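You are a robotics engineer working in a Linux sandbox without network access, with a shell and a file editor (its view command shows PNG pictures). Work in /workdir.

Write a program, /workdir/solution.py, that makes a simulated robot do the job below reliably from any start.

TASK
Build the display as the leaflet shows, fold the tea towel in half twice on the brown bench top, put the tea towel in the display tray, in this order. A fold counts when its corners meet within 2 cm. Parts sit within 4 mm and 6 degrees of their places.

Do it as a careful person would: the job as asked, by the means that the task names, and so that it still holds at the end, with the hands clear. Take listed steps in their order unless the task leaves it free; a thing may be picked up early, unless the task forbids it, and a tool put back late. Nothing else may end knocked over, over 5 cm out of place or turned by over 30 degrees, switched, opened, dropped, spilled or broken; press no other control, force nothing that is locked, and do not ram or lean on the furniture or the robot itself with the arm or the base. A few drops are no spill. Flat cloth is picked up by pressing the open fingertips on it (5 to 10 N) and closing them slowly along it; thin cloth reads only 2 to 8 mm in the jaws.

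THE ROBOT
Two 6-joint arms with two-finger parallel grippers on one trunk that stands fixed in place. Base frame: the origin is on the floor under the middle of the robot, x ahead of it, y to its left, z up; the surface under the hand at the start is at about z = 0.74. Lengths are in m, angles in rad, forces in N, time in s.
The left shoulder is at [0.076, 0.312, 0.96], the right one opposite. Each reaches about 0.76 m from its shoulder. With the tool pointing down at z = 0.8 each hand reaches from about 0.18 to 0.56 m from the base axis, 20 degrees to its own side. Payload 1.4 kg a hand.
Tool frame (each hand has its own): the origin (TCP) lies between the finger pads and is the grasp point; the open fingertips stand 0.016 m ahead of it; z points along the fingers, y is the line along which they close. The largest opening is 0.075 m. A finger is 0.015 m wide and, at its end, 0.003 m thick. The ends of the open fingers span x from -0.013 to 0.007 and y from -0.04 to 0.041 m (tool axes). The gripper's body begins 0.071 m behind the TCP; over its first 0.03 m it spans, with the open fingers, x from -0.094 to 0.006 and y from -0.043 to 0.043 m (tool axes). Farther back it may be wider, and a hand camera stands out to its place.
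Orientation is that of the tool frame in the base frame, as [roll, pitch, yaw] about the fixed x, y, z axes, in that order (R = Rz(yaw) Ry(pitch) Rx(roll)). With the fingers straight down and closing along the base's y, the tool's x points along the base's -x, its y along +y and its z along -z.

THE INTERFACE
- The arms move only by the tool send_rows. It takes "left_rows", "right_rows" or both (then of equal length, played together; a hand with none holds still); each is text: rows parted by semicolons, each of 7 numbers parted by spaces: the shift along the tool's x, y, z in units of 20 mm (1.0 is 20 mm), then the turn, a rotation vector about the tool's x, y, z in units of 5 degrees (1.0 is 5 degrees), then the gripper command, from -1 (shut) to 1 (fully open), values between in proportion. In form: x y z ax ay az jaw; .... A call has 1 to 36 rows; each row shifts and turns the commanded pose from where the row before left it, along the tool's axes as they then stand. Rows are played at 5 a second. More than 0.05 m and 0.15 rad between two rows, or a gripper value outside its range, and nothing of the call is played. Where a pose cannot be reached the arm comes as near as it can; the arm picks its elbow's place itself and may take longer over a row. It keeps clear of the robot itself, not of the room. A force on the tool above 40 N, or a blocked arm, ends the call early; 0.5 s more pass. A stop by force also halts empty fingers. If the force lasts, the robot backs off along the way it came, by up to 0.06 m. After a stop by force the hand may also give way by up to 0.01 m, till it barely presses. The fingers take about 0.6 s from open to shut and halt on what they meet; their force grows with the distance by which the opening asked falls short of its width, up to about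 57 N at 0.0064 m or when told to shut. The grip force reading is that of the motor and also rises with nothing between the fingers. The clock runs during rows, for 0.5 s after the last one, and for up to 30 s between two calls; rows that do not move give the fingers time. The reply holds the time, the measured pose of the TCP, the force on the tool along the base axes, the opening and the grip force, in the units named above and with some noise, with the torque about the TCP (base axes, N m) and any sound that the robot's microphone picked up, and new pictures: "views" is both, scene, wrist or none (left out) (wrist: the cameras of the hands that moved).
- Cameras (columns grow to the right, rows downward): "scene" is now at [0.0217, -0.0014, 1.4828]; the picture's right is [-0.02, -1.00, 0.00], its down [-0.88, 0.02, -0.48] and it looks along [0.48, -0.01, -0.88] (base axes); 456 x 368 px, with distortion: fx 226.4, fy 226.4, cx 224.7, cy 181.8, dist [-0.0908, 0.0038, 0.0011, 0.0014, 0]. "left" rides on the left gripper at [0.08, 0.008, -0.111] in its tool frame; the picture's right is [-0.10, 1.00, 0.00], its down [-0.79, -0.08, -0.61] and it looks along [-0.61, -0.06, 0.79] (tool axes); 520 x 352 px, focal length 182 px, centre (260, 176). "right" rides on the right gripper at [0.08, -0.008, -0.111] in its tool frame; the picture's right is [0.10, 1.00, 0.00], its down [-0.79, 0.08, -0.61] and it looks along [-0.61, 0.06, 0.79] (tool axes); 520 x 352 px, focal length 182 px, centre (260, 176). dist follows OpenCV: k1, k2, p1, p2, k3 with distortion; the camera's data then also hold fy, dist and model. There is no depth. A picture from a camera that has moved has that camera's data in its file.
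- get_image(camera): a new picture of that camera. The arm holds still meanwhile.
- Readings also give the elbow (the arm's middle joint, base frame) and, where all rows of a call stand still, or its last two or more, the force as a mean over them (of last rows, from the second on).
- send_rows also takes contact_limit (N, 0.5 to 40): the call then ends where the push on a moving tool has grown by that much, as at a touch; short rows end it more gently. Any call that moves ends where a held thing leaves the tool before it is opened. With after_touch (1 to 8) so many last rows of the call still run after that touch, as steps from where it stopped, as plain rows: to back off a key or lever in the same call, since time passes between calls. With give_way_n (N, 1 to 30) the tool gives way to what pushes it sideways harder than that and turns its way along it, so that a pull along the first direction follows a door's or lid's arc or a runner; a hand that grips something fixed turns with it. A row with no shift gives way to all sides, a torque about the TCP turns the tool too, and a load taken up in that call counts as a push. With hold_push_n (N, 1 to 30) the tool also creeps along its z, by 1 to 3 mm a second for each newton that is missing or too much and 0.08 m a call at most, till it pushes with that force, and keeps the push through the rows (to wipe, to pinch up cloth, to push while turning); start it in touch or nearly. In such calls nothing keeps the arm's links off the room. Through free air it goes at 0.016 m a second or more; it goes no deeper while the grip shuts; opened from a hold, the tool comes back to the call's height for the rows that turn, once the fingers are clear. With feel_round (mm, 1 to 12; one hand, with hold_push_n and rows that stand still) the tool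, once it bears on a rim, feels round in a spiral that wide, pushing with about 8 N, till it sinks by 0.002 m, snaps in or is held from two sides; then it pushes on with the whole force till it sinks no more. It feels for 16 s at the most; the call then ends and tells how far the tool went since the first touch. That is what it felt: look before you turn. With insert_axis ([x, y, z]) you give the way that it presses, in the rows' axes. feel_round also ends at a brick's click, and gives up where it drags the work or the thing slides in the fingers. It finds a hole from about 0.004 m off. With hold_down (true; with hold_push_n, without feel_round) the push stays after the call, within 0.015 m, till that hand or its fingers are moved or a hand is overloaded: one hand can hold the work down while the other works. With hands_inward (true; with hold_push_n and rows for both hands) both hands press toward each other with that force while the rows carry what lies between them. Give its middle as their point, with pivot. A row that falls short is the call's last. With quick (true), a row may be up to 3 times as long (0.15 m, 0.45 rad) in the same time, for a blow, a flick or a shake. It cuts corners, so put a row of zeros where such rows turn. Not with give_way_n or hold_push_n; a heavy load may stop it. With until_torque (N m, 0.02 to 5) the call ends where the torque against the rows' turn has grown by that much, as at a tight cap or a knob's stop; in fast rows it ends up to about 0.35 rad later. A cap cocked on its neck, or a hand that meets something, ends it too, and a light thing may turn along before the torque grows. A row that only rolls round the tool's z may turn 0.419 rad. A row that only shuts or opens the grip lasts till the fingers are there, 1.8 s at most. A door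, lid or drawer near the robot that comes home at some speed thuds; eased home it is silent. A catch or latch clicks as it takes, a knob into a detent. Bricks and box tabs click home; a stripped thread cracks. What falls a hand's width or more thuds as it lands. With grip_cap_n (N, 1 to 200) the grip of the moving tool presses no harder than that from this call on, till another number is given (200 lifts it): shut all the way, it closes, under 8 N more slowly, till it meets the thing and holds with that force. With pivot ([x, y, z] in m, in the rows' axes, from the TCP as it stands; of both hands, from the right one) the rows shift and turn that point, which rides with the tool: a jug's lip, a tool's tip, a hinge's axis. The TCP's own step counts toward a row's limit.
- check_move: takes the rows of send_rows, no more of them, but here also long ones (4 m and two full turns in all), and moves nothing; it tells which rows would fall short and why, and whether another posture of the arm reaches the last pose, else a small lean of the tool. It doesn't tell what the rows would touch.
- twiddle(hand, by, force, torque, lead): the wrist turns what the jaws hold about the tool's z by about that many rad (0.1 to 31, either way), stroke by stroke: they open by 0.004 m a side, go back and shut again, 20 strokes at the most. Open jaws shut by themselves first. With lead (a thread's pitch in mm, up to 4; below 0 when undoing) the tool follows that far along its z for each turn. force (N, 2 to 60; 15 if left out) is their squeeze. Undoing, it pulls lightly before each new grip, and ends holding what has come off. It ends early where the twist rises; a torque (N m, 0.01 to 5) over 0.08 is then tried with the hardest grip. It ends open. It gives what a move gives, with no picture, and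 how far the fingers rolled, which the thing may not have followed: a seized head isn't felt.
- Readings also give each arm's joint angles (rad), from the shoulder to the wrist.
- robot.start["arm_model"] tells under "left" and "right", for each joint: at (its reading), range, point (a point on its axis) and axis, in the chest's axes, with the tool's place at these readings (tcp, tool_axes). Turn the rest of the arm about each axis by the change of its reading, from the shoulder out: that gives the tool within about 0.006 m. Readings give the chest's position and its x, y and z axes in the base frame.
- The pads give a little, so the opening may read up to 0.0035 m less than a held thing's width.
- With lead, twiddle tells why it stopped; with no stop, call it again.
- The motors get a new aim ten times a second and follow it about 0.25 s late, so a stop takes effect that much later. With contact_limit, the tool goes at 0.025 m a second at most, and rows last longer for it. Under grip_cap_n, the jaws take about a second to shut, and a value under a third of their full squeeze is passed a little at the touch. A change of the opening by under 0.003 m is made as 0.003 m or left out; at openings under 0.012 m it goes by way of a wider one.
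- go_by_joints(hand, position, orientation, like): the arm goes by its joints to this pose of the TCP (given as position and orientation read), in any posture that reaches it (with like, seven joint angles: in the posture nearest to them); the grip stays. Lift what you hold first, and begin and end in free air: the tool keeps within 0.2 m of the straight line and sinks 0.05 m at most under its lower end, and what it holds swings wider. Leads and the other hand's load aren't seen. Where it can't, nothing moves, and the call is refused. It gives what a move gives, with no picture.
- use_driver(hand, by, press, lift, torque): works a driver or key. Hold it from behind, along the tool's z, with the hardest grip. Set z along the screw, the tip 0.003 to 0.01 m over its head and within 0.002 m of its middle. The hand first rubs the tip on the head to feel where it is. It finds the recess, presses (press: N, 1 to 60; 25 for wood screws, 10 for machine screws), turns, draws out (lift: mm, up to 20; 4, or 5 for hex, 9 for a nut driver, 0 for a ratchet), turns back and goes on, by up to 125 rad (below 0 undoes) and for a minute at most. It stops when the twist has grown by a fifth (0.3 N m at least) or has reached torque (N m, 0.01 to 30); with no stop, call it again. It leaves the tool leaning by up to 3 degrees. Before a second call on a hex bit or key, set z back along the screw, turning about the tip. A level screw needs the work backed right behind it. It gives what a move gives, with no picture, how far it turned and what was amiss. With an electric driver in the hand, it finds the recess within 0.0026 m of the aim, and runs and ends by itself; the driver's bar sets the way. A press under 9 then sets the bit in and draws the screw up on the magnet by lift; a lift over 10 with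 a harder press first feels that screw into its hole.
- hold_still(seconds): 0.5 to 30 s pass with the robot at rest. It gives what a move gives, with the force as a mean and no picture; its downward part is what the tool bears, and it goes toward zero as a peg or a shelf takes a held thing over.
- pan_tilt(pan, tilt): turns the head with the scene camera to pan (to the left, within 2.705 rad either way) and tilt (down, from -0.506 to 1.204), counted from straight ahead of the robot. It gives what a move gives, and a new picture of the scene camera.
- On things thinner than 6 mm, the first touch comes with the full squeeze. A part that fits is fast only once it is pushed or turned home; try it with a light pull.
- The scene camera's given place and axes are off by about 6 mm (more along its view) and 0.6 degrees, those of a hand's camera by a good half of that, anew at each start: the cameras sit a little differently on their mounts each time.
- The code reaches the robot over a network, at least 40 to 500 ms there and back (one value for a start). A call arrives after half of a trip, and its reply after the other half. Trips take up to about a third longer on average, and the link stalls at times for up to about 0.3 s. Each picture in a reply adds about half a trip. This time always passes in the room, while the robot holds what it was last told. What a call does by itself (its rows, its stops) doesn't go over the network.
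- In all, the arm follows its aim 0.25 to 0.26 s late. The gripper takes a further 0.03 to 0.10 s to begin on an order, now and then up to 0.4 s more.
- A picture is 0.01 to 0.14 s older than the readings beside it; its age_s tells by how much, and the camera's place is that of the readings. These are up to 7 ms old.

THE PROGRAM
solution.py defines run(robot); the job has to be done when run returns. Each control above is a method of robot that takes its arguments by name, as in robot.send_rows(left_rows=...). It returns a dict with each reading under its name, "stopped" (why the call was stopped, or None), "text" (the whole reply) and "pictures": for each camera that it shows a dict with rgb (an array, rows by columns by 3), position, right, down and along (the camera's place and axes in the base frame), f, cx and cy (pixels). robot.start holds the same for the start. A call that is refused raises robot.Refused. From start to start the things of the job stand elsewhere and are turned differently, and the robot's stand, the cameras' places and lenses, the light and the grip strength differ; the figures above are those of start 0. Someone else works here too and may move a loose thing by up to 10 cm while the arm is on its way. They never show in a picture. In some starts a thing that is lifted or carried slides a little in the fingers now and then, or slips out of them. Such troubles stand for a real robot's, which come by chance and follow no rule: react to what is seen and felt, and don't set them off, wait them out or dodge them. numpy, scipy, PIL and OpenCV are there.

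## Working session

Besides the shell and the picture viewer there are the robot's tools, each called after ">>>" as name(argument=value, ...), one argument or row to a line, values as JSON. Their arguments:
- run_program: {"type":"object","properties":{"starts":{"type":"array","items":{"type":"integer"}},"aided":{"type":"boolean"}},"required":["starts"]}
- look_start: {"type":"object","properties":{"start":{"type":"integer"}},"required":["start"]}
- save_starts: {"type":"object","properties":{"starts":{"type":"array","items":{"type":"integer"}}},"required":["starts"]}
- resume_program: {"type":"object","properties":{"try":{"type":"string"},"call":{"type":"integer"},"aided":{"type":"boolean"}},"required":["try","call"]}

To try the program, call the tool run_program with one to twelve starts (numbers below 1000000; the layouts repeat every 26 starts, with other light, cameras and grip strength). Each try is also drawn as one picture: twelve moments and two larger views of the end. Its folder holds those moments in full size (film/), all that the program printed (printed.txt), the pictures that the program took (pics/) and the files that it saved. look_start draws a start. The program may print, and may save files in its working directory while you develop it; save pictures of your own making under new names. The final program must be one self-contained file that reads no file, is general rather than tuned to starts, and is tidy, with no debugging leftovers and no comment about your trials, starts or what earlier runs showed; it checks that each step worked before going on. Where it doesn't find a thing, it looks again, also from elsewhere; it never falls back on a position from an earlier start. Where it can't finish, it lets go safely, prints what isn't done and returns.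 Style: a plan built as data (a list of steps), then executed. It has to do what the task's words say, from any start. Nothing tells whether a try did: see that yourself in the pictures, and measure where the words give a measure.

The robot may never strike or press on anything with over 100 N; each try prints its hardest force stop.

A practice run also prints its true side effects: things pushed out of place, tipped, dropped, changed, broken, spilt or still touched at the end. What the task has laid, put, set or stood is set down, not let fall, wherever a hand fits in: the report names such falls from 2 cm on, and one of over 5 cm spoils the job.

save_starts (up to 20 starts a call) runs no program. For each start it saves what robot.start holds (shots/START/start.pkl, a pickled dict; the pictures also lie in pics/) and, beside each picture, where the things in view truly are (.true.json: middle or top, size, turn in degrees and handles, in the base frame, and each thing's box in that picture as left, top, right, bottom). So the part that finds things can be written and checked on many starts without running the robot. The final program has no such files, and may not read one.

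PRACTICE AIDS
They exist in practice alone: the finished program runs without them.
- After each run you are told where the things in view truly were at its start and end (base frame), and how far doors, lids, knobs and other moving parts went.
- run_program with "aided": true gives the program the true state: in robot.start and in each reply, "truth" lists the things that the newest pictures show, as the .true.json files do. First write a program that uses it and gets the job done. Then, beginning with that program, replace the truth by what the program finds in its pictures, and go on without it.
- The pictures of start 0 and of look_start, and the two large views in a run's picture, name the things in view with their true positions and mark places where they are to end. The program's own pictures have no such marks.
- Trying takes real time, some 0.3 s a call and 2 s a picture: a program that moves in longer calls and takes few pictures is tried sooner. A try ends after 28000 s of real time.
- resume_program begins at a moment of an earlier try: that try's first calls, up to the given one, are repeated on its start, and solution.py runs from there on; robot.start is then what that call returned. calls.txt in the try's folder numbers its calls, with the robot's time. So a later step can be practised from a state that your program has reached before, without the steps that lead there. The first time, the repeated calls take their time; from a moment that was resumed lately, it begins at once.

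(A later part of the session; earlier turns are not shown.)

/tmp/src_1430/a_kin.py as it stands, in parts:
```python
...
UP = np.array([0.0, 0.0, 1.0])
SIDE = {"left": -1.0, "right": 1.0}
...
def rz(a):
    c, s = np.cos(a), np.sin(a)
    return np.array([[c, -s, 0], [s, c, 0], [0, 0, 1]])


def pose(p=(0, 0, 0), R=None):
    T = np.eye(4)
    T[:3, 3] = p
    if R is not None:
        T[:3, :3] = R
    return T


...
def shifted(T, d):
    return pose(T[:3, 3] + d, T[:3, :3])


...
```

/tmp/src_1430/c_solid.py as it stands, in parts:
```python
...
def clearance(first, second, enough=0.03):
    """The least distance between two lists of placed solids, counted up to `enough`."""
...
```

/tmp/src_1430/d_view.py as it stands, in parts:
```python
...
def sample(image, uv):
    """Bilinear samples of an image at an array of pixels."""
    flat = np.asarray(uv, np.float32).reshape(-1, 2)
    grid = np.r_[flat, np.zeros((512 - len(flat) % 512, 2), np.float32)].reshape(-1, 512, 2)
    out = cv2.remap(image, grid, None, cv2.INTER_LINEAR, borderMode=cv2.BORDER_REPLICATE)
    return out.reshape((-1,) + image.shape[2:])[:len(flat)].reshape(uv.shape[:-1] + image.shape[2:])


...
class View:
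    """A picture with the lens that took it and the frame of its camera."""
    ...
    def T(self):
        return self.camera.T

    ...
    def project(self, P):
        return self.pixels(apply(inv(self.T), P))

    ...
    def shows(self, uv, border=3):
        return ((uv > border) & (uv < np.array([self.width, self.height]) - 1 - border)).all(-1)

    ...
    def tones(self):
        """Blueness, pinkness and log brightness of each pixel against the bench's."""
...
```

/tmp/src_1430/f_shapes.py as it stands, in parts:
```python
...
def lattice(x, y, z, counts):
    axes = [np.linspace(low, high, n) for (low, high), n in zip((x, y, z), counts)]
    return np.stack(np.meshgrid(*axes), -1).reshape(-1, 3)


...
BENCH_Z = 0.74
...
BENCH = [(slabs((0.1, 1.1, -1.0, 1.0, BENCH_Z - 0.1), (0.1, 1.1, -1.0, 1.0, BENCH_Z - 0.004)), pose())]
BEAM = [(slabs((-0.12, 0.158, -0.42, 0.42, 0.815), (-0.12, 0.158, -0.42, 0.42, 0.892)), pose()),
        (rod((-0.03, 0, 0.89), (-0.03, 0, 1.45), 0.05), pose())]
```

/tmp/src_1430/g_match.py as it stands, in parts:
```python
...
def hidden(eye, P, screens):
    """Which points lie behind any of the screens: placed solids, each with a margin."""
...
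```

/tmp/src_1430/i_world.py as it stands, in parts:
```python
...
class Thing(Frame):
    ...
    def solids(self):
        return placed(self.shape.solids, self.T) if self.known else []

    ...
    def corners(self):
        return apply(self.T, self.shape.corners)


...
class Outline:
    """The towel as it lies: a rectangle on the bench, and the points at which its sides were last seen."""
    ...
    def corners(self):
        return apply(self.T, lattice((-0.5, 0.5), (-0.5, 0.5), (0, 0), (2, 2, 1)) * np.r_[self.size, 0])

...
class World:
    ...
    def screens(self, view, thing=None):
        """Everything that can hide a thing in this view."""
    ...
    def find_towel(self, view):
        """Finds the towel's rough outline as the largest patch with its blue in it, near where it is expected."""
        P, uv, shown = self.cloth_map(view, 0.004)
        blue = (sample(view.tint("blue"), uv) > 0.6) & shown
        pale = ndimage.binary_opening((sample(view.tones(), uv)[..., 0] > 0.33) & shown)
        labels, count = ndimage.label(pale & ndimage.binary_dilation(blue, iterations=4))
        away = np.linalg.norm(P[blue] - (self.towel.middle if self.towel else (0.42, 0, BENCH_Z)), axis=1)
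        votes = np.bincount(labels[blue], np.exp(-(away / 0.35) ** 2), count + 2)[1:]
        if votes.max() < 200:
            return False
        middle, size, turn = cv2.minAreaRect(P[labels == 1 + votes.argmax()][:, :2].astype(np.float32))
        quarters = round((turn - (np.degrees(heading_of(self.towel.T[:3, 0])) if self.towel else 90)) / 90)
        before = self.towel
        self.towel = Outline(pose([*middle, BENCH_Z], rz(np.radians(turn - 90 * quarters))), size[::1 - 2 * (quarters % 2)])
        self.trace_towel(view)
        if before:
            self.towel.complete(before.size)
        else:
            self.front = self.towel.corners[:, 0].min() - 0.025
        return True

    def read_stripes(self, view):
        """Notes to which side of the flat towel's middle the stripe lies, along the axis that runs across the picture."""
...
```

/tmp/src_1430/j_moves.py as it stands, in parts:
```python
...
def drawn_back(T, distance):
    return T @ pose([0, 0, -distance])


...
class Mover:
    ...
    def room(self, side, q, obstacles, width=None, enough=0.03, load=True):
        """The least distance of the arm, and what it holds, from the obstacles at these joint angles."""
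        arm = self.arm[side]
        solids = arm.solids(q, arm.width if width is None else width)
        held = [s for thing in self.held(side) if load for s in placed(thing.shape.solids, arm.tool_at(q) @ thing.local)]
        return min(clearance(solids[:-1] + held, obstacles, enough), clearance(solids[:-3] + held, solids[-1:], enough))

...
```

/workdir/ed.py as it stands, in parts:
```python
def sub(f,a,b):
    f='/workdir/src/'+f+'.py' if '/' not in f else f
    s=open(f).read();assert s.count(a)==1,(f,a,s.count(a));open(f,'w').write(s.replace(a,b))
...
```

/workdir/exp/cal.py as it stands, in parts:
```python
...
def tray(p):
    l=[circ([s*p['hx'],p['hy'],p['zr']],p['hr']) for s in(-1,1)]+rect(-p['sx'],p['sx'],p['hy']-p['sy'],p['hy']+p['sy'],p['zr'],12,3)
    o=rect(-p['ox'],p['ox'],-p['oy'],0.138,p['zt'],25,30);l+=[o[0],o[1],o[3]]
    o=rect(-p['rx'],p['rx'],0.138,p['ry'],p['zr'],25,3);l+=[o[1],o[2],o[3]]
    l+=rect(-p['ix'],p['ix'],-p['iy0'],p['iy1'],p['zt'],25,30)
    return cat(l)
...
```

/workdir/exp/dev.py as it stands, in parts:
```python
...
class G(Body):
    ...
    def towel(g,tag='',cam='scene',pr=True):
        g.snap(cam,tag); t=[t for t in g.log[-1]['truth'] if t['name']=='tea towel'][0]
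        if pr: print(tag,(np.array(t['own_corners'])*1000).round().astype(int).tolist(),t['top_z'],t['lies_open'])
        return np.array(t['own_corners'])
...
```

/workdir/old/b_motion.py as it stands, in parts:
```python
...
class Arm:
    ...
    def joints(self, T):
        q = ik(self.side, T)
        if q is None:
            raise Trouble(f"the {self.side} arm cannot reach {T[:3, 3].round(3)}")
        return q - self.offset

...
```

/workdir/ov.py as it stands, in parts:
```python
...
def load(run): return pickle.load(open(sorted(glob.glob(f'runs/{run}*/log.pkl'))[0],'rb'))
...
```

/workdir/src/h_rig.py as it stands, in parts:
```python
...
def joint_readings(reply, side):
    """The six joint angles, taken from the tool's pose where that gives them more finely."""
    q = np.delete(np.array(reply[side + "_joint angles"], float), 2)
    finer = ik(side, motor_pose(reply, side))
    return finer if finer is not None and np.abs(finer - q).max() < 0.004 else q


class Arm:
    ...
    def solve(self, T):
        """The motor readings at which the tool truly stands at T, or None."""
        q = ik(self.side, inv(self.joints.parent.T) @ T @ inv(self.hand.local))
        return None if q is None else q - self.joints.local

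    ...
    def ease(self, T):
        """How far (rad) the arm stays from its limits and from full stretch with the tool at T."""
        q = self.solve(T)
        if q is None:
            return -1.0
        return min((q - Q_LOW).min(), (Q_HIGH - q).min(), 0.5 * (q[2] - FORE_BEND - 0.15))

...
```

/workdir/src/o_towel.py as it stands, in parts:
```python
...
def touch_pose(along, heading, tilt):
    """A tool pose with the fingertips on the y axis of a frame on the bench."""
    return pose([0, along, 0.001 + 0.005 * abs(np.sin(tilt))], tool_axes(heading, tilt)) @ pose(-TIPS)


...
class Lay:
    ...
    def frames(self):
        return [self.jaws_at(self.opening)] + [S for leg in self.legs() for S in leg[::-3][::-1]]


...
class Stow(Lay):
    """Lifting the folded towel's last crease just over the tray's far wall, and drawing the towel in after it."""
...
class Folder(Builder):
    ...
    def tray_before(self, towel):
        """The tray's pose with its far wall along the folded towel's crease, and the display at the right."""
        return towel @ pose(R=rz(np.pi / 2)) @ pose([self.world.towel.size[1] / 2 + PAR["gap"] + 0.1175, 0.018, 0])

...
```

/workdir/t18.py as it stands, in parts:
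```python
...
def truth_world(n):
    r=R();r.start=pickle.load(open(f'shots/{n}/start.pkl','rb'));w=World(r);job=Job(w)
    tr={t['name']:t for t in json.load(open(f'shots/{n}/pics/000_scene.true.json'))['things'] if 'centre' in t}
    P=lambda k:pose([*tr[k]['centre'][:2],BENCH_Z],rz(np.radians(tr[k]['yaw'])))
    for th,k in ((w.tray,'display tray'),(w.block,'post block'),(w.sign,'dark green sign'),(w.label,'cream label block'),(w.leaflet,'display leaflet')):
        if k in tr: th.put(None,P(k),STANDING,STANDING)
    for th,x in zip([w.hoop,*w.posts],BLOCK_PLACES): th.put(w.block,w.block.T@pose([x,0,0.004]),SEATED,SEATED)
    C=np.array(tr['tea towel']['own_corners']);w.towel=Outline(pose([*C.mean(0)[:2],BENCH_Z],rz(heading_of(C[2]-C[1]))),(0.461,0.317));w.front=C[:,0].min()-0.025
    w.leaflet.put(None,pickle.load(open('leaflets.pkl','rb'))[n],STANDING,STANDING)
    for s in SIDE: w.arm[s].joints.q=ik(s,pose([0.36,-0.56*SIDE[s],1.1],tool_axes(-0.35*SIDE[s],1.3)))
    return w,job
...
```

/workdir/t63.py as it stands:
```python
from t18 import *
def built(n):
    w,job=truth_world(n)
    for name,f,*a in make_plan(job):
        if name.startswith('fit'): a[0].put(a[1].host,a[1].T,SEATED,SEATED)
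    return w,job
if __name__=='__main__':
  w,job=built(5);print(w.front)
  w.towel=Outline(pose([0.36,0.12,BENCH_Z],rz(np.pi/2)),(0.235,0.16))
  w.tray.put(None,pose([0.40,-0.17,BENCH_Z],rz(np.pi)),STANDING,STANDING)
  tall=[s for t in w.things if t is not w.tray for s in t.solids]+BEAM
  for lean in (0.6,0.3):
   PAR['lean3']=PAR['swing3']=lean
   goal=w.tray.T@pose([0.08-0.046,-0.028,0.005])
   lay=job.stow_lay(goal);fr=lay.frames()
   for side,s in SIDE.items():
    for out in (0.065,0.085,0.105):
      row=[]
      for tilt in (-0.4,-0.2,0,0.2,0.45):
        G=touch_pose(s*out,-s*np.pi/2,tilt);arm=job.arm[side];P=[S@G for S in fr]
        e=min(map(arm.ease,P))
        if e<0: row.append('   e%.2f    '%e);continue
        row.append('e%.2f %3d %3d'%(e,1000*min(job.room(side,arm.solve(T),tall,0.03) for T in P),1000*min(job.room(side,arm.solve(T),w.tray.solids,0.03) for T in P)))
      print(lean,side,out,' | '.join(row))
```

View /workdir/shots/1/pics/000_scene.png

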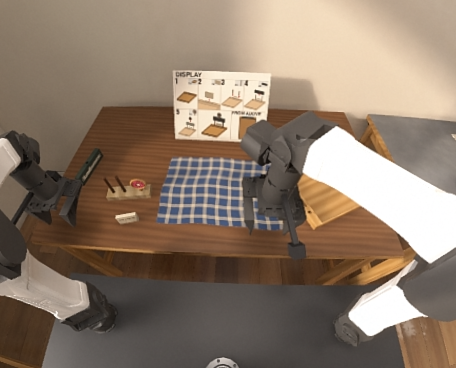

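```bash
cd /workdir && ls shots | wc -l && python3 -c "
from PIL import Image
import os
ns=sorted(int(n) for n in os.listdir('shots'))
print(ns)
ns=[2,3,6,9,14,19,21,25,ns[-1],ns[-2],ns[-3],ns[-4]]
im=Image.new('RGB',(456*4,260*3))
for k,n in enumerate(ns): im.paste(Image.open(f'shots/{n}/pics/000_scene.png').crop((0,50,456,310)),(k%4*456,k//4*260))
im.save('v/a.png')"; cat src/d_view.py | sed -n 1,75p; cat src/k_survey.py
```

```text
26
[0, 1, 2, 3, 4, 5, 6, 7, 8, 9, 10, 11, 12, 13, 14, 15, 16, 17, 18, 19, 20, 21, 22, 23, 24, 25]


# Colours against the bench's own, as means and widths of blueness, pinkness and log brightness.
COLOURS = {
    "bench": ((0.02, 0.0, 0.03), (0.09, 0.04, 0.22)),
    "pine": ((-0.04, -0.17, 0.42), (0.10, 0.06, 0.22)),
    "khaki": ((0.27, -0.10, 0.35), (0.08, 0.04, 0.25)),
    "cream": ((0.50, -0.03, 0.65), (0.11, 0.05, 0.28)),
    "green": ((0.60, -0.16, -0.28), (0.12, 0.06, 0.35)),
    "dark wood": ((-0.13, 0.0, -0.67), (0.13, 0.07, 0.2)),
    "pink": ((0.05, 0.85, -0.15), (0.2, 0.3, 0.35)),
    "blue": ((0.95, 0.10, 0.35), (0.22, 0.08, 0.3)),
    "grey": ((0.52, 0.02, -0.6), (0.12, 0.05, 0.35)),
}


def sample(image, uv):
    """Bilinear samples of an image at an array of pixels."""
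    flat = np.asarray(uv, np.float32).reshape(-1, 2)
    grid = np.r_[flat, np.zeros((512 - len(flat) % 512, 2), np.float32)].reshape(-1, 512, 2)
    out = cv2.remap(image, grid, None, cv2.INTER_LINEAR, borderMode=cv2.BORDER_REPLICATE)
    return out.reshape((-1,) + image.shape[2:])[:len(flat)].reshape(uv.shape[:-1] + image.shape[2:])


def stated_pose(picture):
    axes = np.array([picture["right"], picture["down"], picture["along"]], float).T
    return pose(picture["position"], Rotation.from_matrix(axes).as_matrix())


class View:
    """A picture with the lens that took it and the frame of its camera."""

    def __init__(self, picture, camera):
        self.rgb = np.asarray(picture["rgb"], np.float32)
        self.height, self.width = self.rgb.shape[:2]
        self.camera = camera
        self.f = np.array([picture["f"], picture.get("fy", picture["f"])], float)
        self.centre = np.array([picture["cx"], picture["cy"]], float) - 0.5
        self.dist = np.asarray(picture.get("dist", np.zeros(5)), float)
        self.slopes, self.tints, self.shades = {}, {}, None

    @property
    def T(self):
        return self.camera.T

    def pixels(self, P):
        """Pixels of points given in the camera's frame."""
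        xy = np.where(P[..., 2:] > 0.01, P[..., :2] / np.maximum(P[..., 2:], 0.01), 9.0)
        if self.dist.any():
            k1, k2, p1, p2, k3 = self.dist
            x, y = xy[..., 0], xy[..., 1]
            r2 = np.minimum(x * x + y * y, 3.0)
            k = 1 + r2 * (k1 + r2 * (k2 + r2 * k3))
            xy = np.stack([x * k + 2 * p1 * x * y + p2 * (r2 + 2 * x * x),
                           y * k + p1 * (r2 + 2 * y * y) + 2 * p2 * x * y], -1)
        return xy * self.f + self.centre

    def project(self, P):
        return self.pixels(apply(inv(self.T), P))

    def on_level(self, uv, z):
        """Where the rays through these pixels meet a level plane."""
        K = np.array([[self.f[0], 0, self.centre[0]], [0, self.f[1], self.centre[1]], [0, 0, 1]])
        xy = cv2.undistortPoints(np.asarray(uv, float).reshape(-1, 1, 2), K, self.dist).reshape(-1, 2)
        T = self.T
        d = np.c_[xy, np.ones(len(xy))] @ T[:3, :3].T
        return T[:3, 3] + d * ((z - T[2, 3]) / np.minimum(d[:, 2], -1e-3))[:, None]

    def shows(self, uv, border=3):
        return ((uv > border) & (uv < np.array([self.width, self.height]) - 1 - border)).all(-1)

    def across(self, P, tangents):
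        """Pixels of edge points in the camera's frame, and the edges' normals in the picture."""
        uv = self.pixels(P)
        t = self.pixels(P + tangents * 1e-3) - uv


CALIBRATION_VIEWS = [(0.3, 0, 0.6), (0.27, 0.9, 0.35), (0.27, 0, -0.15), (0.27, -0.9, 0.35), (0.24, 0, 0.2)]
BLOCK_PLACES = (0.05, -0.06, -0.015)


class Surveyor(Mover):
    """Looks for things and keeps track of them."""

    def look(self, camera, things):
        """Takes a picture and returns those of the things that it confirms."""
        view = self.world.picture(camera)
        return [thing for thing in things if self.world.see(view, thing)]

    def calibrate_cameras(self):
        self.rig.set_jaws({side: OPENING for side in SIDE})
        for side in SIDE:
            self.park(side)
            for turn in (0.3, -0.6, 0.9, None):
                if self.world.sight_fingertips(side):
                    break
                if turn is None:
                    raise Trouble(f"the {side} fingertips cannot be made out")
                self.go(side, self.arm[side].tool @ pose(R=rx(turn * 0.5) @ ry(0.1)))

    def fill_block(self, view):
        """Tells the block's ends apart by the hoop, and puts the hoop and the posts in their holes."""
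        world, block = self.world, self.world.block
        scores = [rate(view, HOOP, block.T @ pose([s * BLOCK_PLACES[0], 0, 0.004]), np.zeros((1, 6)), [], 1.2)[0]
                  for s in (1, -1)]
        if scores[1] > scores[0]:
            block.reset(None, block.T @ pose(R=rz(np.pi)), STANDING)
        for thing, x in zip([world.hoop, *world.posts], BLOCK_PLACES):
            thing.put(block, block.T @ pose([x, 0, 0.004]), SEATED, SEATED)

    def find_missing(self, view):
        world = self.world
        if world.towel is None and not world.find_towel(view):
            return
        middle = world.towel.middle
        if not world.leaflet.known:
            behind = lattice((0.28, 0.46), (-0.08, 0.08), (0.133, 0.133), (3, 3, 1)) + middle
            world.find(view, world.leaflet, middle, 1.0, seeds=behind)
        for thing in (world.tray, world.block, world.sign, world.label):
            if not thing.known and world.find(view, thing, middle, 0.72) and thing is world.block:
                self.fill_block(view)
        if world.tray.known:
            world.orient_tray(view)

    def missing(self):
        return [thing.name for thing in self.world.things[1:] if not thing.known] + ["towel"] * (self.world.towel is None)

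    def survey(self):
        """Finds everything with the head, or else with the hands' cameras."""
        world = self.world
        for pan in (0.0, 0.3, -0.3):
            self.find_missing(world.turn_head(pan, 1.1))
            if not self.missing():
                break
        if pan:
            world.turn_head(0.0, 1.1)
        for side in SIDE:
            for y in (0.45, 0.25) if self.missing() else ():
                for T in self.viewpoints(side, np.array([0.45, -SIDE[side] * y, BENCH_Z]), [(0.42, 0, 0.3)]):
                    self.go(side, T)
                    self.find_missing(world.picture(side))
        if self.missing():
            raise Trouble("not found: " + ", ".join(self.missing()))

    def calibrate_arm(self, side):
        """Looks at the things on one side from several postures, which shows the joints' offsets."""
        world = self.world
        things = [world.tray] if side == "right" else [world.block, world.sign, world.label, world.hoop, *world.posts]
        target = np.mean([thing.middle for thing in things[:4]], 0)
        good = 0
        for T in self.viewpoints(side, target, CALIBRATION_VIEWS):
            self.go(side, T)
            view = world.picture(side)
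            seen = [thing for thing in things if world.see(view, thing)]
            good += bool(seen)
            if world.tray in seen:
                world.orient_tray(view)
        if good < 2:
            raise Trouble(f"the {side} camera recognises too little")

    def confirm(self, camera, thing):
        """Makes sure in a new picture that a thing is where it is believed, or finds it close by."""
        world, view = self.world, self.world.picture(camera)
        hosts = [thing]
        while isinstance(hosts[0].parent, Thing):
            hosts.insert(0, hosts[0].parent)
        seen = [world.see(view, host) for host in hosts]
        if seen[0] is False and hosts[0].parent is None and not seen[-1]:
            before = hosts[0].T
            if world.find(view, hosts[0], hosts[0].middle, 0.16):
                if hosts[0] is not world.tray and hosts[0].T[:3, 0] @ before[:3, 0] < 0:
                    hosts[0].put(None, hosts[0].T @ pose(R=rz(np.pi)), STANDING, STANDING)
                seen = [world.see(view, host) for host in hosts]
        if seen[-1] is False:
            raise Trouble(f"the {thing.name} is not where it was")

    def locate(self, thing):
        """Makes sure with the head's camera, or else with a hand's, where a thing is."""
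        try:
            self.confirm("scene", thing)
        except Trouble:
            side = "left" if thing.middle[1] > -0.1 else "right"
            self.make_way(OTHER[side], thing.middle)
            for T in islice(self.viewpoints(side, thing.middle, CALIBRATION_VIEWS), 1):
                self.go(side, T)
            self.confirm(side, thing)
```

View /workdir/v/a.png

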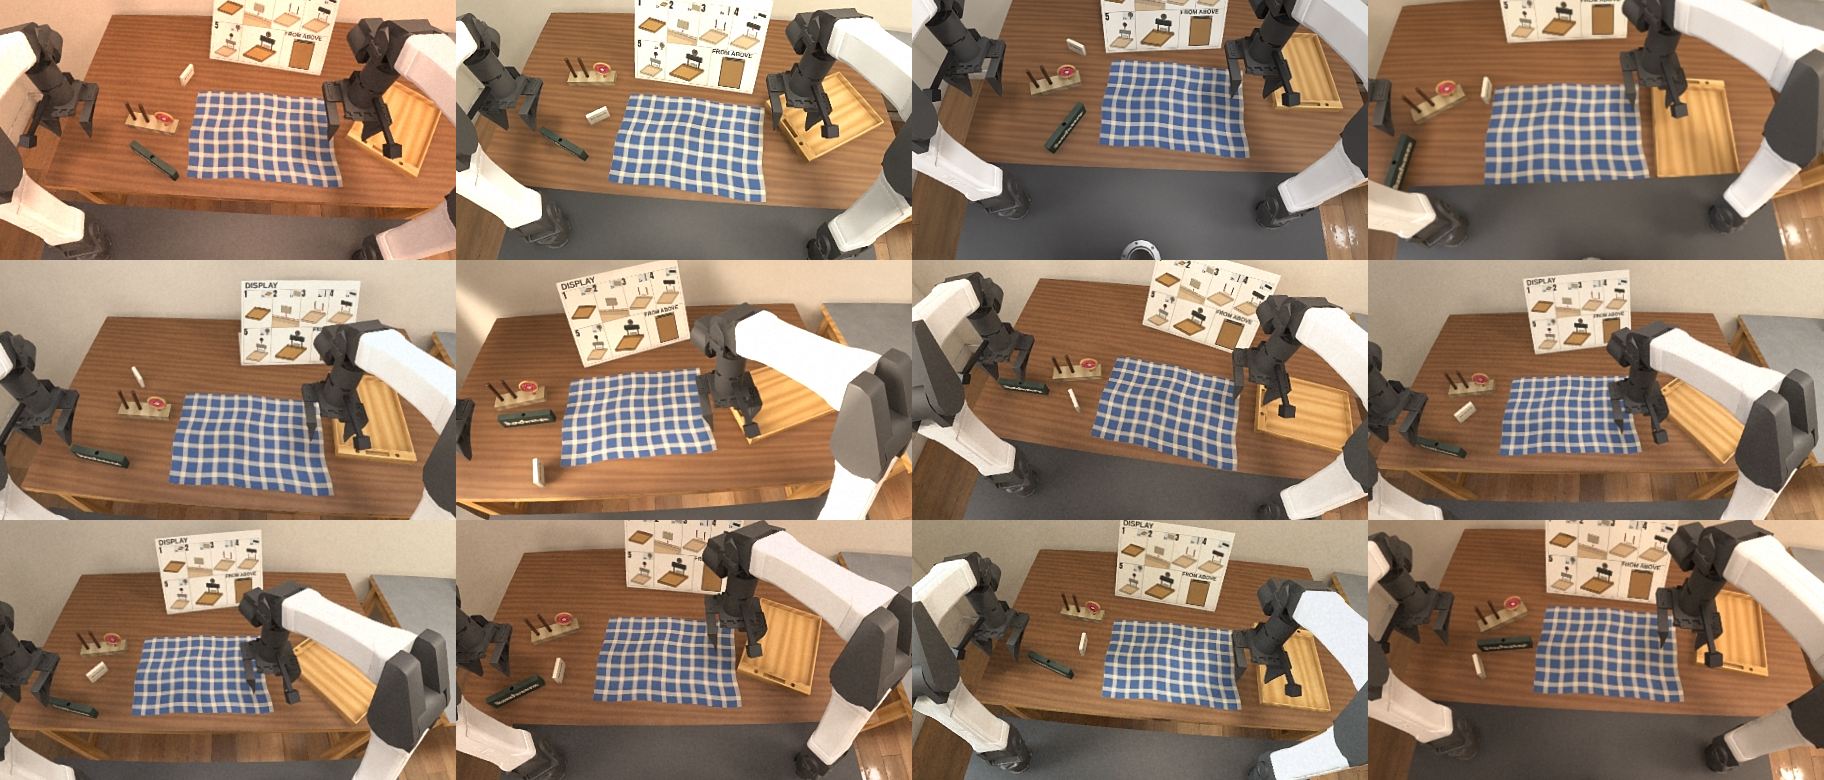

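```bash
cd /workdir && sed -n 75,110p src/d_view.py && cat ed.py && python3 - <<'E'
from ed import *
sub('src/i_world.py','''        else:
            self.front = self.towel.corners[:, 0].min() - 0.025
        return True
''','''        self.front = self.bench_front(view) or self.front or self.towel.corners[:, 0].min() - 0.025
        return True

    def bench_front(self, view):
        """Where the bench begins, judged by its far edge before the pale wall; None if that is unseen."""
        P = lattice((0.7, 1.3), (-0.45, 0.45), (BENCH_Z, BENCH_Z), (200, 31, 1)).reshape(200, 31, 3).swapaxes(0, 1)
        uv = view.project(P)
        shown = view.shows(uv)
        shown[shown] = ~hidden(view.T[:3, 3], P[shown], self.screens(view))
        wood = np.clip((0.22 - sample(view.tones(), uv)[..., 0]) / 0.15, -1, 1) * shown
        ends = [row[k, 0] for row, tone, k in zip(P, wood, np.cumsum(wood, 1).argmax(1))
                if 20 < k < 180 and tone[k - 20:k].mean() > 0.6 and tone[k:k + 20].mean() < -0.5]
        return np.median(ends) - BENCH_DEPTH if len(ends) > 4 else None
''')
E
grep -n "BENCH" src/c_solid.py src/a_kin.py src/f_shapes.py | head
```

```text
        t = self.pixels(P + tangents * 1e-3) - uv
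        t /= np.linalg.norm(t, axis=-1, keepdims=True) + 1e-9
        return uv, np.stack([-t[..., 1], t[..., 0]], -1)

    def contrast(self, uv, normals, blur):
        """How fast the colour changes along and across the normals, per pixel."""
        if blur not in self.slopes:
            smooth = cv2.GaussianBlur(self.rgb, (0, 0), blur)
            self.slopes[blur] = [cv2.Sobel(smooth, cv2.CV_32F, dx, 1 - dx, ksize=1) / 2 for dx in (1, 0)]
        gx, gy = (sample(g, uv) for g in self.slopes[blur])
        nx, ny = normals[..., :1], normals[..., 1:]
        return np.linalg.norm(gx * nx + gy * ny, axis=-1), np.linalg.norm(gx * ny - gy * nx, axis=-1)

    def tones(self):
        """Blueness, pinkness and log brightness of each pixel against the bench's."""
        if self.shades is None:
            r, g, b = np.moveaxis(np.log(cv2.GaussianBlur(self.rgb, (0, 0), 0.7) + 4), -1, 0)
            tones = np.dstack([b - r, r + b - 2 * g, g])
            uv = self.project(lattice((0.2, 0.9), (-0.7, 0.7), (BENCH_Z, BENCH_Z), (70, 140, 1)))
            seen = sample(tones, uv[self.shows(uv)])
            wood = np.array([-0.73, -0.01, 4.55], np.float32)
            for width in (0.09, 0.06):
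                brown = (np.abs(seen - wood) < (0.22, width, 0.7)).all(1)
                if brown.sum() > 40:
                    wood = np.median(seen[brown], 0)
            self.shades = tones - wood
        return self.shades

    def tint(self, colour):
        """For each pixel, how likely it has this colour rather than another."""
        if not self.tints:
            odds = {name: (1 + (((self.tones() - np.float32(mean)) / np.float32(width)) ** 2).sum(-1) / 8) ** -5.5
                    for name, (mean, width) in COLOURS.items()}
            total = sum(odds.values()) + 0.004
            self.tints = {name: value / total for name, value in odds.items()}
        return self.tints[colour]
def sub(f,a,b):
    f='/workdir/src/'+f+'.py' if '/' not in f else f
    s=open(f).read();assert s.count(a)==1,(f,a,s.count(a));open(f,'w').write(s.replace(a,b))
def between(f,a,b,new):
    f='/workdir/src/'+f+'.py' if '/' not in f else f
    s=open(f).read();i=s.index(a);j=s.index(b,i+1) if b else len(s);open(f,'w').write(s[:i]+new+s[j:])
src/f_shapes.py:54:BENCH_Z = 0.74
src/f_shapes.py:87:BENCH = [(slabs((0.1, 1.1, -1.0, 1.0, BENCH_Z - 0.1), (0.1, 1.1, -1.0, 1.0, BENCH_Z - 0.004)), pose())]
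```

```bash
cd /workdir && sed -i 's/^BENCH_Z = 0.74/BENCH_Z, BENCH_DEPTH = 0.74, 0.78/' src/f_shapes.py && cat lib.py | head -30; grep -n "def lattice" -A4 src/*.py; cat > t72.py <<'E'
from t18 import *
for n in range(26):
    w,job=truth_world(n);st=w.rig.robot.start
    for s in SIDE: w.arm[s].joints.q=joint_readings(st,s)
    b=[t for t in json.load(open(f'shots/{n}/pics/000_scene.true.json'))['things'] if 'bench' in t['name']][0]
    f=w.bench_front(View(st['pictures']['scene'],w.head));print(n,None if f is None else round(1000*(f-b['top'][0]+.39)),end='; ')
E
python3 t72.py
```

```text
import glob,pickle,json,sys
for _f in sorted(glob.glob('/workdir/src/*.py')): exec(compile(open(_f).read(),_f,'exec'))
from show import grid
np.set_printoptions(precision=3,suppress=True,linewidth=180)
def wire(v,solids,scale=2,flip=True,col=(0,255,0)):
    im=cv2.resize(v.rgb[:,:,::-1].astype(np.uint8),None,fx=scale,fy=scale,interpolation=cv2.INTER_CUBIC)
    for s,T in solids:
        P=apply(inv(v.T)@T,s.skin);P=P[P[:,2]>0.01]
        if len(P)<3: continue
        uv=np.clip((v.pixels(P)+0.5)*scale-0.5,-5000,5000)
        cv2.polylines(im,[cv2.convexHull(np.rint(uv).astype(np.int32))],True,col,1)
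    return im[::-1,::-1].copy() if flip else im
def load_state(run,n):
    names={k:v for k,v in globals().items() if isinstance(v,(type,Shape))};names['spy']=None
    class U(pickle.Unpickler):
        def persistent_load(s,k): return names[k]
    return U(open(glob.glob(f'/workdir/runs/{run}*/state_{n}.pkl')[0],'rb')).load()
def who(job,side,q,ignore=()):
    arm=job.arm[side];o=job.arm[OTHER[side]];mine=arm.solids(q,arm.width);held=[s for t in job.held(side) for s in placed(t.shape.solids,arm.tool_at(q)@t.local)]
    groups={t.name:t.solids for t in job.world.things if t not in job.held(side) and t not in ignore};groups.update(bench=BENCH,beam=BEAM,other=o.solids(o.q,o.width))
    out={k:round(clearance(mine[:-1]+held,g),4) for k,g in groups.items()};out['self']=round(clearance(mine[:-3]+held,mine[-1:]),4)
    return {k:float(v) for k,v in out.items() if v<0.03}
src/f_shapes.py:30:def lattice(x, y, z, counts):
src/f_shapes.py-31-    axes = [np.linspace(low, high, n) for (low, high), n in zip((x, y, z), counts)]
src/f_shapes.py-32-    return np.stack(np.meshgrid(*axes), -1).reshape(-1, 3)
src/f_shapes.py-33-
src/f_shapes.py-34-
0 None; 1 None; 2 None; 3 None; 4 None; 5 None; 6 None; 7 None; 8 None; 9 None; 10 None; 11 None; 12 None; 13 None; 14 None; 15 None; 16 None; 17 None; 18 None; 19 None; 20 None; 21 None; 22 None; 23 None; 24 None; 25 None; 
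```

```bash
cd /workdir && sed -i 's/(200, 31, 1)).reshape(200, 31, 3).swapaxes(0, 1)/(200, 31, 1)).reshape(31, -1, 3)/' src/i_world.py && python3 t72.py
```

```text
0 6; 1 4; 2 -3; 3 7; 4 9; 5 0; 6 19; 7 None; 8 None; 9 None; 10 None; 11 16; 12 -5; 13 1; 14 -25; 15 None; 16 19; 17 None; 18 9; 19 None; 20 None; 21 -2; 22 7; 23 -34; 24 10; 25 -5; 
```

```bash
cd /workdir && cat > t73.py <<'E'
from t18 import *
for n in (0,7,8,9,10,15,17,19,20):
    w,job=truth_world(n);st=w.rig.robot.start;v=View(st['pictures']['scene'],w.head)
    b=[t for t in json.load(open(f'shots/{n}/pics/000_scene.true.json'))['things'] if 'bench' in t['name']][0]
    far=b['top'][0]+.39
    print(n,*[sample(v.tones(),v.project(np.array([[far+d,0.4,BENCH_Z]])))[0].round(2) for d in (-0.06,-0.03,0.03,0.06)])
E
python3 t73.py
```

```text
0 [-0.04 -0.02 -0.09] [-0.04 -0.05 -0.12] [ 0.53 -0.03  0.42] [ 0.53 -0.03  0.48]
7 [ 0.6  -0.01  0.99] [ 0.61 -0.01  0.99] [ 0.6  -0.01  0.98] [ 0.61 -0.02  0.99]
8 [-0.03 -0.03 -0.2 ] [-0.   -0.01 -0.17] [ 0.51 -0.01  0.41] [ 0.54 -0.02  0.56]
9 [-0.06 -0.03 -0.17] [-0.06 -0.02 -0.18] [ 0.47 -0.01  0.32] [ 0.51 -0.02  0.49]
10 [-0.04 -0.   -0.09] [ 0.15 -0.02  0.03] [ 0.69 -0.01  0.97] [ 0.69 -0.02  0.96]
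15 [0.57 0.   0.88] [ 0.58 -0.01  0.93] [ 0.37 -0.03  0.59] [ 0.57 -0.01  0.94]
17 [-0.03 -0.01 -0.24] [-0.04 -0.02 -0.29] [ 0.53 -0.01  0.38] [ 0.54 -0.01  0.42]
19 [ 0.25 -0.08  0.11] [ 0.37 -0.06  0.49] [ 0.6  -0.03  0.83] [ 0.58 -0.03  0.81]
20 [-0.04 -0.2   0.43] [-0.03 -0.18  0.46] [ 0.64 -0.03  0.97] [ 0.65 -0.02  0.97]
```

```bash
cd /workdir && sed -i 's/return np.median(ends) - BENCH_DEPTH/return np.percentile(ends, 65) - BENCH_DEPTH/' src/i_world.py && python3 - <<'E'
from ed import *
sub('/workdir/t18.py',"w.front=C[:,0].min()-0.025","w.front=[t for t in json.load(open(f'shots/{n}/pics/000_scene.true.json'))['things'] if 'bench' in t['name']][0]['top'][0]-.39")
E
grep -n "front" dry.py; cat > t70.py <<'E'
from t63 import *
w,job=built(0)
w.towel=Outline(pose([.35,0,BENCH_Z],rz(np.pi/2)),(0.232,0.158));job.care=1.0
tall=lambda:[s for t in w.things if t is not w.tray for s in t.solids]
for xt,y,lean in ((0.3,-0.08,0.25),(0.3,-0.14,0.25),(0.35,-0.08,0.25),(0.35,-0.14,0.25)):
    goal=pose([xt+.1175+.035+.079,y,BENCH_Z],rz(np.pi/2));w.towel=Outline(goal,w.towel.size);w.tray.local=job.tray_before(goal)
    L=Stow(w.towel,w.tray.T,lean,0.05);F=L.frames();print(xt,y,lean);ok={}
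    for side,s in SIDE.items():
        arm=job.arm[side];out=L.ends[s][0];txt='';ok[side]={}
        for tilt in (-0.4,-0.2,0,0.15,0.3,0.45,0.58,0.75):
            G=touch_pose(s*out,-s*np.pi/2,tilt);P=[shifted(F[0]@G,UP*.05),drawn_back(F[-1]@G,.05)]+[S@G for S in F]
            e=[arm.ease(T) for T in P]
            if min(e)<0: txt+=' %.2f:x%d'%(tilt,np.argmin(e));continue
            r=lambda o,wd:min(job.room(side,arm.solve(T),o,wd) for T in P)*1000
            txt+=' %.2f:e%.2f(%d) d%.0f b%.0f t%.0f'%(tilt,min(e),np.argmin(e),r(tall(),.048),r(BEAM,.048),r(w.tray.solids+BENCH,.016))
            ok[side][tilt]=[arm.solids(arm.solve(T),.048) for T in P]
        print(' ',side,txt)
    for a,A in ok['right'].items():
        if a<=0: print('   r',a,*['%.2f:%.0f'%(b,1000*min(clearance(x,y) for x,y in zip(A,B))) for b,B in ok['left'].items() if b>=0])
E
python3 t70.py; grep -n "^PALM\|^def hand_solids" -A8 src/*.py | head -50
```

```text
0.3 -0.08 0.25
  left  -0.40:x0 -0.20:x0 0.00:e0.00(0) d30 b17 t5 0.15:e0.24(0) d30 b12 t5 0.30:e0.36(0) d30 b11 t5 0.45:e0.45(0) d30 b10 t5 0.58:e0.47(1) d30 b10 t5 0.75:e0.31(1) d30 b10 t5
  right  -0.40:e0.24(0) d30 b14 t5 -0.20:e0.39(0) d20 b15 t5 0.00:e0.48(0) d-5 b17 t5 0.15:e0.44(13) d-11 b12 t5 0.30:e0.33(13) d-10 b11 t5 0.45:e0.23(13) d-9 b10 t5 0.58:e0.16(13) d-9 b10 t5 0.75:e0.10(13) d-22 b10 t5
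   r -0.4 0.00:-37 0.15:-38 0.30:-39 0.45:-36 0.58:-35 0.75:-32
   r -0.2 0.00:-38 0.15:-37 0.30:-33 0.45:-33 0.58:-32 0.75:-19
   r 0 0.00:-34 0.15:-28 0.30:-32 0.45:-33 0.58:-20 0.75:5
0.3 -0.14 0.25
  left  -0.40:x0 -0.20:x0 0.00:x0 0.15:x0 0.30:e0.15(0) d30 b11 t5 0.45:e0.31(0) d30 b10 t5 0.58:e0.40(0) d30 b10 t5 0.75:e0.50(1) d30 b10 t5
  right  -0.40:e0.42(0) d30 b17 t5 -0.20:e0.51(0) d20 b16 t5 0.00:e0.38(13) d-5 b17 t5 0.15:e0.28(13) d-11 b12 t5 0.30:e0.19(13) d-10 b11 t5 0.45:e0.14(13) d-9 b10 t5 0.58:e0.11(13) d-9 b10 t5 0.75:e0.12(13) d-24 b10 t5
   r -0.4 0.30:-34 0.45:-36 0.58:-35 0.75:-32
   r -0.2 0.30:-36 0.45:-33 0.58:-29 0.75:-14
   r 0 0.30:-32 0.45:-28 0.58:-8 0.75:14
0.35 -0.08 0.25
  left  -0.40:x0 -0.20:x0 0.00:x0 0.15:x0 0.30:e0.07(0) d30 b30 t5 0.45:e0.24(0) d30 b30 t5 0.58:e0.33(0) d30 b30 t5 0.75:e0.42(0) d30 b30 t5
  right  -0.40:x0 -0.20:e0.15(0) d20 b30 t5 0.00:e0.29(0) d-5 b30 t5 0.15:e0.36(0) d-11 b30 t5 0.30:e0.41(0) d-10 b30 t5 0.45:e0.39(1) d-9 b30 t5 0.58:e0.34(1) d-9 b30 t5 0.75:e0.30(13) d-22 b30 t5
   r -0.2 0.30:-26 0.45:-34 0.58:-33 0.75:-16
   r 0 0.30:-32 0.45:-32 0.58:-15 0.75:11
0.35 -0.14 0.25
  left  -0.40:x0 -0.20:x0 0.00:x0 0.15:x0 0.30:x0 0.45:x0 0.58:e0.17(0) d30 b30 t5 0.75:e0.32(0) d30 b30 t5
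  right  -0.40:e0.22(0) d30 b30 t5 -0.20:e0.32(0) d20 b30 t5 0.00:e0.39(0) d-5 b30 t5 0.15:e0.43(0) d-11 b30 t5 0.30:e0.37(13) d-10 b30 t5 0.45:e0.33(13) d-9 b30 t5 0.58:e0.31(13) d-9 b30 t5 0.75:e0.29(1) d-24 b30 t5
   r -0.4 0.58:-32 0.75:-33
   r -0.2 0.58:-29 0.75:-8
   r 0 0.58:1 0.75:21
src/c_solid.py:88:PALM = [slabs((-0.092, 0.002, -0.042, 0.042, -0.061), (-0.088, -0.004, -0.042, 0.042, -0.088)),
src/c_solid.py-89-        slabs((-0.095, -0.060, -0.016, 0.016, -0.090), (-0.095, -0.060, -0.016, 0.016, -0.112)),
src/c_solid.py-90-        rod([-0.044, 0, -0.088], [-0.044, 0, -0.200], 0.032, 10)]
src/c_solid.py-91-LENS = {side: [rod([0.075, -0.008 * s, -0.105], [0.093, -0.008 * s, -0.128], 0.017, 6),
src/c_solid.py-92-               rod([-0.02, 0, -0.125], [0.085, -0.008 * s, -0.118], 0.005, 4)] for side, s in SIDE.items()}
src/c_solid.py-93-UPPER_ARM = rod([0, 0, -0.03], [0, 0, UPPER + 0.03], 0.05, 6)
src/c_solid.py-94-FOREARM = rod([0, 0, -0.03], [0, 0, FORE + 0.03], 0.045, 6)
src/c_solid.py-95-WRIST_MOTOR = slabs((-WRIST - 0.03, 0.032, -0.036, 0.036, 0.028), (-0.035, 0.032, -0.032, 0.032, 0.098))
src/c_solid.py-96-
--
src/c_solid.py:102:def hand_solids(side, T, width):
src/c_solid.py-103-    return fingers(T, width) + placed(PALM + LENS[side], T)
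src/c_solid.py-104-
src/c_solid.py-105-
src/c_solid.py-106-def link_solids(side, q):
src/c_solid.py-107-    shoulder, elbow, joint, centre, _ = links(side, q)
src/c_solid.py-108-    wrist = pose(centre, rz(SIDE[side] * q[0]) @ ry(q[1] + q[2] + q[3] - np.pi / 2))
src/c_solid.py-109-    return [(WRIST_MOTOR, wrist), (FOREARM, frame_along(elbow, joint)), (UPPER_ARM, frame_along(shoulder, elbow))]
```

```bash
cd /workdir && sed -n 56,86p src/f_shapes.py; sed -n 76,88p src/c_solid.py; sed -n 96,101p src/c_solid.py; cat > t74.py <<'E'
from t63 import *
w,job=built(0)
w.towel=Outline(pose([.35,0,BENCH_Z],rz(np.pi/2)),(0.232,0.158));job.care=1.0
for xt,y,lean in ((0.3,-0.08,0.25),(0.3,-0.14,0.25),(0.3,-0.2,0.25)):
    goal=pose([xt+.1175+.035+.079,y,BENCH_Z],rz(np.pi/2));w.towel=Outline(goal,w.towel.size);w.tray.local=job.tray_before(goal)
    L=Stow(w.towel,w.tray.T,lean,0.05);F=L.frames();print(xt,y,lean);S={}
    for side,tilt in (('left',0.75),('right',0)):
        s=SIDE[side];arm=job.arm[side];G=touch_pose(s*L.ends[s][0],-s*np.pi/2,tilt);P=[shifted(F[0]@G,UP*.05),drawn_back(F[-1]@G,.05)]+[X@G for X in F]
        S[side]=[arm.solids(arm.solve(T),.048) for T in P]
    for k,(A,B) in enumerate(zip(*S.values())):
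        c=min((clearance([a],[b],0.06),i,j) for i,a in enumerate(A) for j,b in enumerate(B));print(' %d:%.0f(%d,%d)'%(k,c[0]*1000,c[1],c[2]),end='')
    print(len(A))
E
python3 t74.py
```

```text
RAIL_Y, RAIL_Z, HOLE_X = 0.150, 0.028, 0.060
RING = pose([0, 0, 0.057], rx(np.pi / 2))
FLAT = (rx(np.pi / 2), rx(-np.pi / 2))
LABEL_BODY, SIGN_BODY, BLOCK_BODY = box(0.07, 0.012, 0, 0.046), box(0.17, 0.02, 0, 0.05), box(0.17, 0.05, 0, 0.022)

LABEL = Shape([LABEL_BODY], [creases(LABEL_BODY, 0.004)], "cream",
              lattice((-0.03, 0.03), (-0.003, 0.003), (0.004, 0.042), (5, 2, 3)), FLAT)
SIGN = Shape([SIGN_BODY], [creases(SIGN_BODY), circle(pose([0, 0, 0.05]), 0.0064)], "green",
             lattice((-0.08, 0.08), (-0.006, 0.006), (0.004, 0.046), (8, 2, 2)), FLAT)
BLOCK = Shape([BLOCK_BODY], [creases(BLOCK_BODY)], "khaki",
              lattice((-0.08, 0.08), (-0.02, 0.02), (0.004, 0.018), (8, 2, 2)))
POST = Shape([rod((0, 0, 0), (0, 0, 0.11), DOWEL, 12)],
             [dowel_edges(0, 0.11)] + [circle(pose([0, 0, z]), 0.0053, 0, 12) for z in (0, 0.11)], "dark wood",
             lattice((0, 0), (0, 0), (0.005, 0.105), (1, 1, 14)), FLAT[:1])
HOOP = Shape([rod((0, -0.004, 0.057), (0, 0.004, 0.057), 0.03, 16), rod((0, 0, 0), (0, 0, 0.028), DOWEL, 12)],
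             [circle(RING, 0.027, s * 0.004, 36) for s in (-1, 1)] + [dowel_edges(0, 0.028), circle(pose(), 0.0053, 0, 12)],
             "pink", circle(RING, 0.015, 0, 12)[:, :3], FLAT)
TRAY = Shape([box(0.235, 0.324, 0, 0.005)] + [
    slabs((x0, x1, y0, y1, 0), (x0, x1, y0, y1, RAIL_Z)) for x0, x1, y0, y1 in (
        (-0.1175, 0.1175, 0.132, 0.162), (-0.1175, 0.1175, -0.162, -0.156),
        (-0.1175, -0.1115, -0.162, 0.162), (0.1115, 0.1175, -0.162, 0.162))],
    [loop(0.1175, -0.162, 0.162, z, 0.012) for z in (0, RAIL_Z)]
    + [loop(0.1115, -0.156, 0.132, z, 0.016) for z in (0.005, RAIL_Z)]
    + [loop(0.036, RAIL_Y - 0.0066, RAIL_Y + 0.0066, RAIL_Z, 0.004)]
    + [circle(pose([s * HOLE_X, RAIL_Y, RAIL_Z]), 0.0063) for s in (-1, 1)], "pine",
    lattice((-0.1, 0.1), (-0.145, 0.125), (0.015, 0.015), (5, 6, 1)),
    pits=np.array([[(s * x, RAIL_Y, RAIL_Z) for x in pair] for s in (-1, 1) for pair in ((HOLE_X, 0.08), (0.025, 0.09), (0.008, 0.1))]))
LEAFLET = Shape([slabs((-0.21, 0.21, -0.097, 0.097, 0), (-0.21, 0.21, -0.004, 0.004, 0.265))],
                [loop(0.21, -0.097, 0.097, 0, 0.01)]
                + [stroke((x, y, 0), (x, y / 2, 0.135), 0, 0.01) for x in (-0.21, 0.21) for y in (-0.097, 0.097)],
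                "cream", lattice((-0.2, 0.2), (-0.08, 0.08), (0.03, 0.03), (10, 3, 1)))
        shift *= max(0, 1 - 0.007 / (np.linalg.norm(shift) + 1e-9))
        for outline in outlines * 2:
            needs = (outline @ ways.T).max(0) - ((apply(T, corners) + shift) @ ways.T).min(0) + min(margin, 0.005 * k)
            shift += ways[needs.argmin()] * max(0, needs.min())
        if sum(gap(path[-1], shifted(T, shift))) > 0.003:
            path.append(shifted(T, shift))
    return path


FINGER = [slabs((-0.005, 0.005, 0, 0.003, 0.016), (-0.052, 0.005, 0, 0.014, -0.034), (-0.052, 0.005, 0, 0.022, -0.066)),
          slabs((-0.052, -0.040, 0, 0.014, -0.034), (-0.094, -0.040, 0, 0.024, -0.052), (-0.094, 0.005, 0, 0.024, -0.069))]
FINGERS = {1: FINGER, -1: [Solid(s.corners * [1, -1, 1]) for s in FINGER]}
PALM = [slabs((-0.092, 0.002, -0.042, 0.042, -0.061), (-0.088, -0.004, -0.042, 0.042, -0.088)),


def fingers(T, width):
    return [(s, T @ pose([0, sign * width / 2, 0])) for sign in FINGERS for s in FINGERS[sign]]


0.3 -0.08 0.25
 0:23(1,5) 1:28(5,9) 2:23(3,5) 3:23(3,5) 4:23(3,5) 5:23(1,5) 6:23(1,5) 7:23(1,9) 8:22(1,9) 9:20(9,9) 10:16(9,9) 11:11(9,9) 12:6(9,9) 13:5(9,9)12
0.3 -0.14 0.25
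 0:23(1,5) 1:29(9,9) 2:23(3,5) 3:23(1,5) 4:23(1,5) 5:23(1,5) 6:23(1,5) 7:23(1,5) 8:23(1,5) 9:23(3,5) 10:23(1,5) 11:21(9,9) 12:19(9,9) 13:14(9,9)12
0.3 -0.2 0.25
 0:23(1,5) 1:44(1,9) 2:23(1,5) 3:23(1,5) 4:23(3,5) 5:23(1,5) 6:23(1,5) 7:23(3,5) 8:23(1,5) 9:23(1,5) 10:23(1,5) 11:23(1,5) 12:23(1,5) 13:23(1,5)12
```

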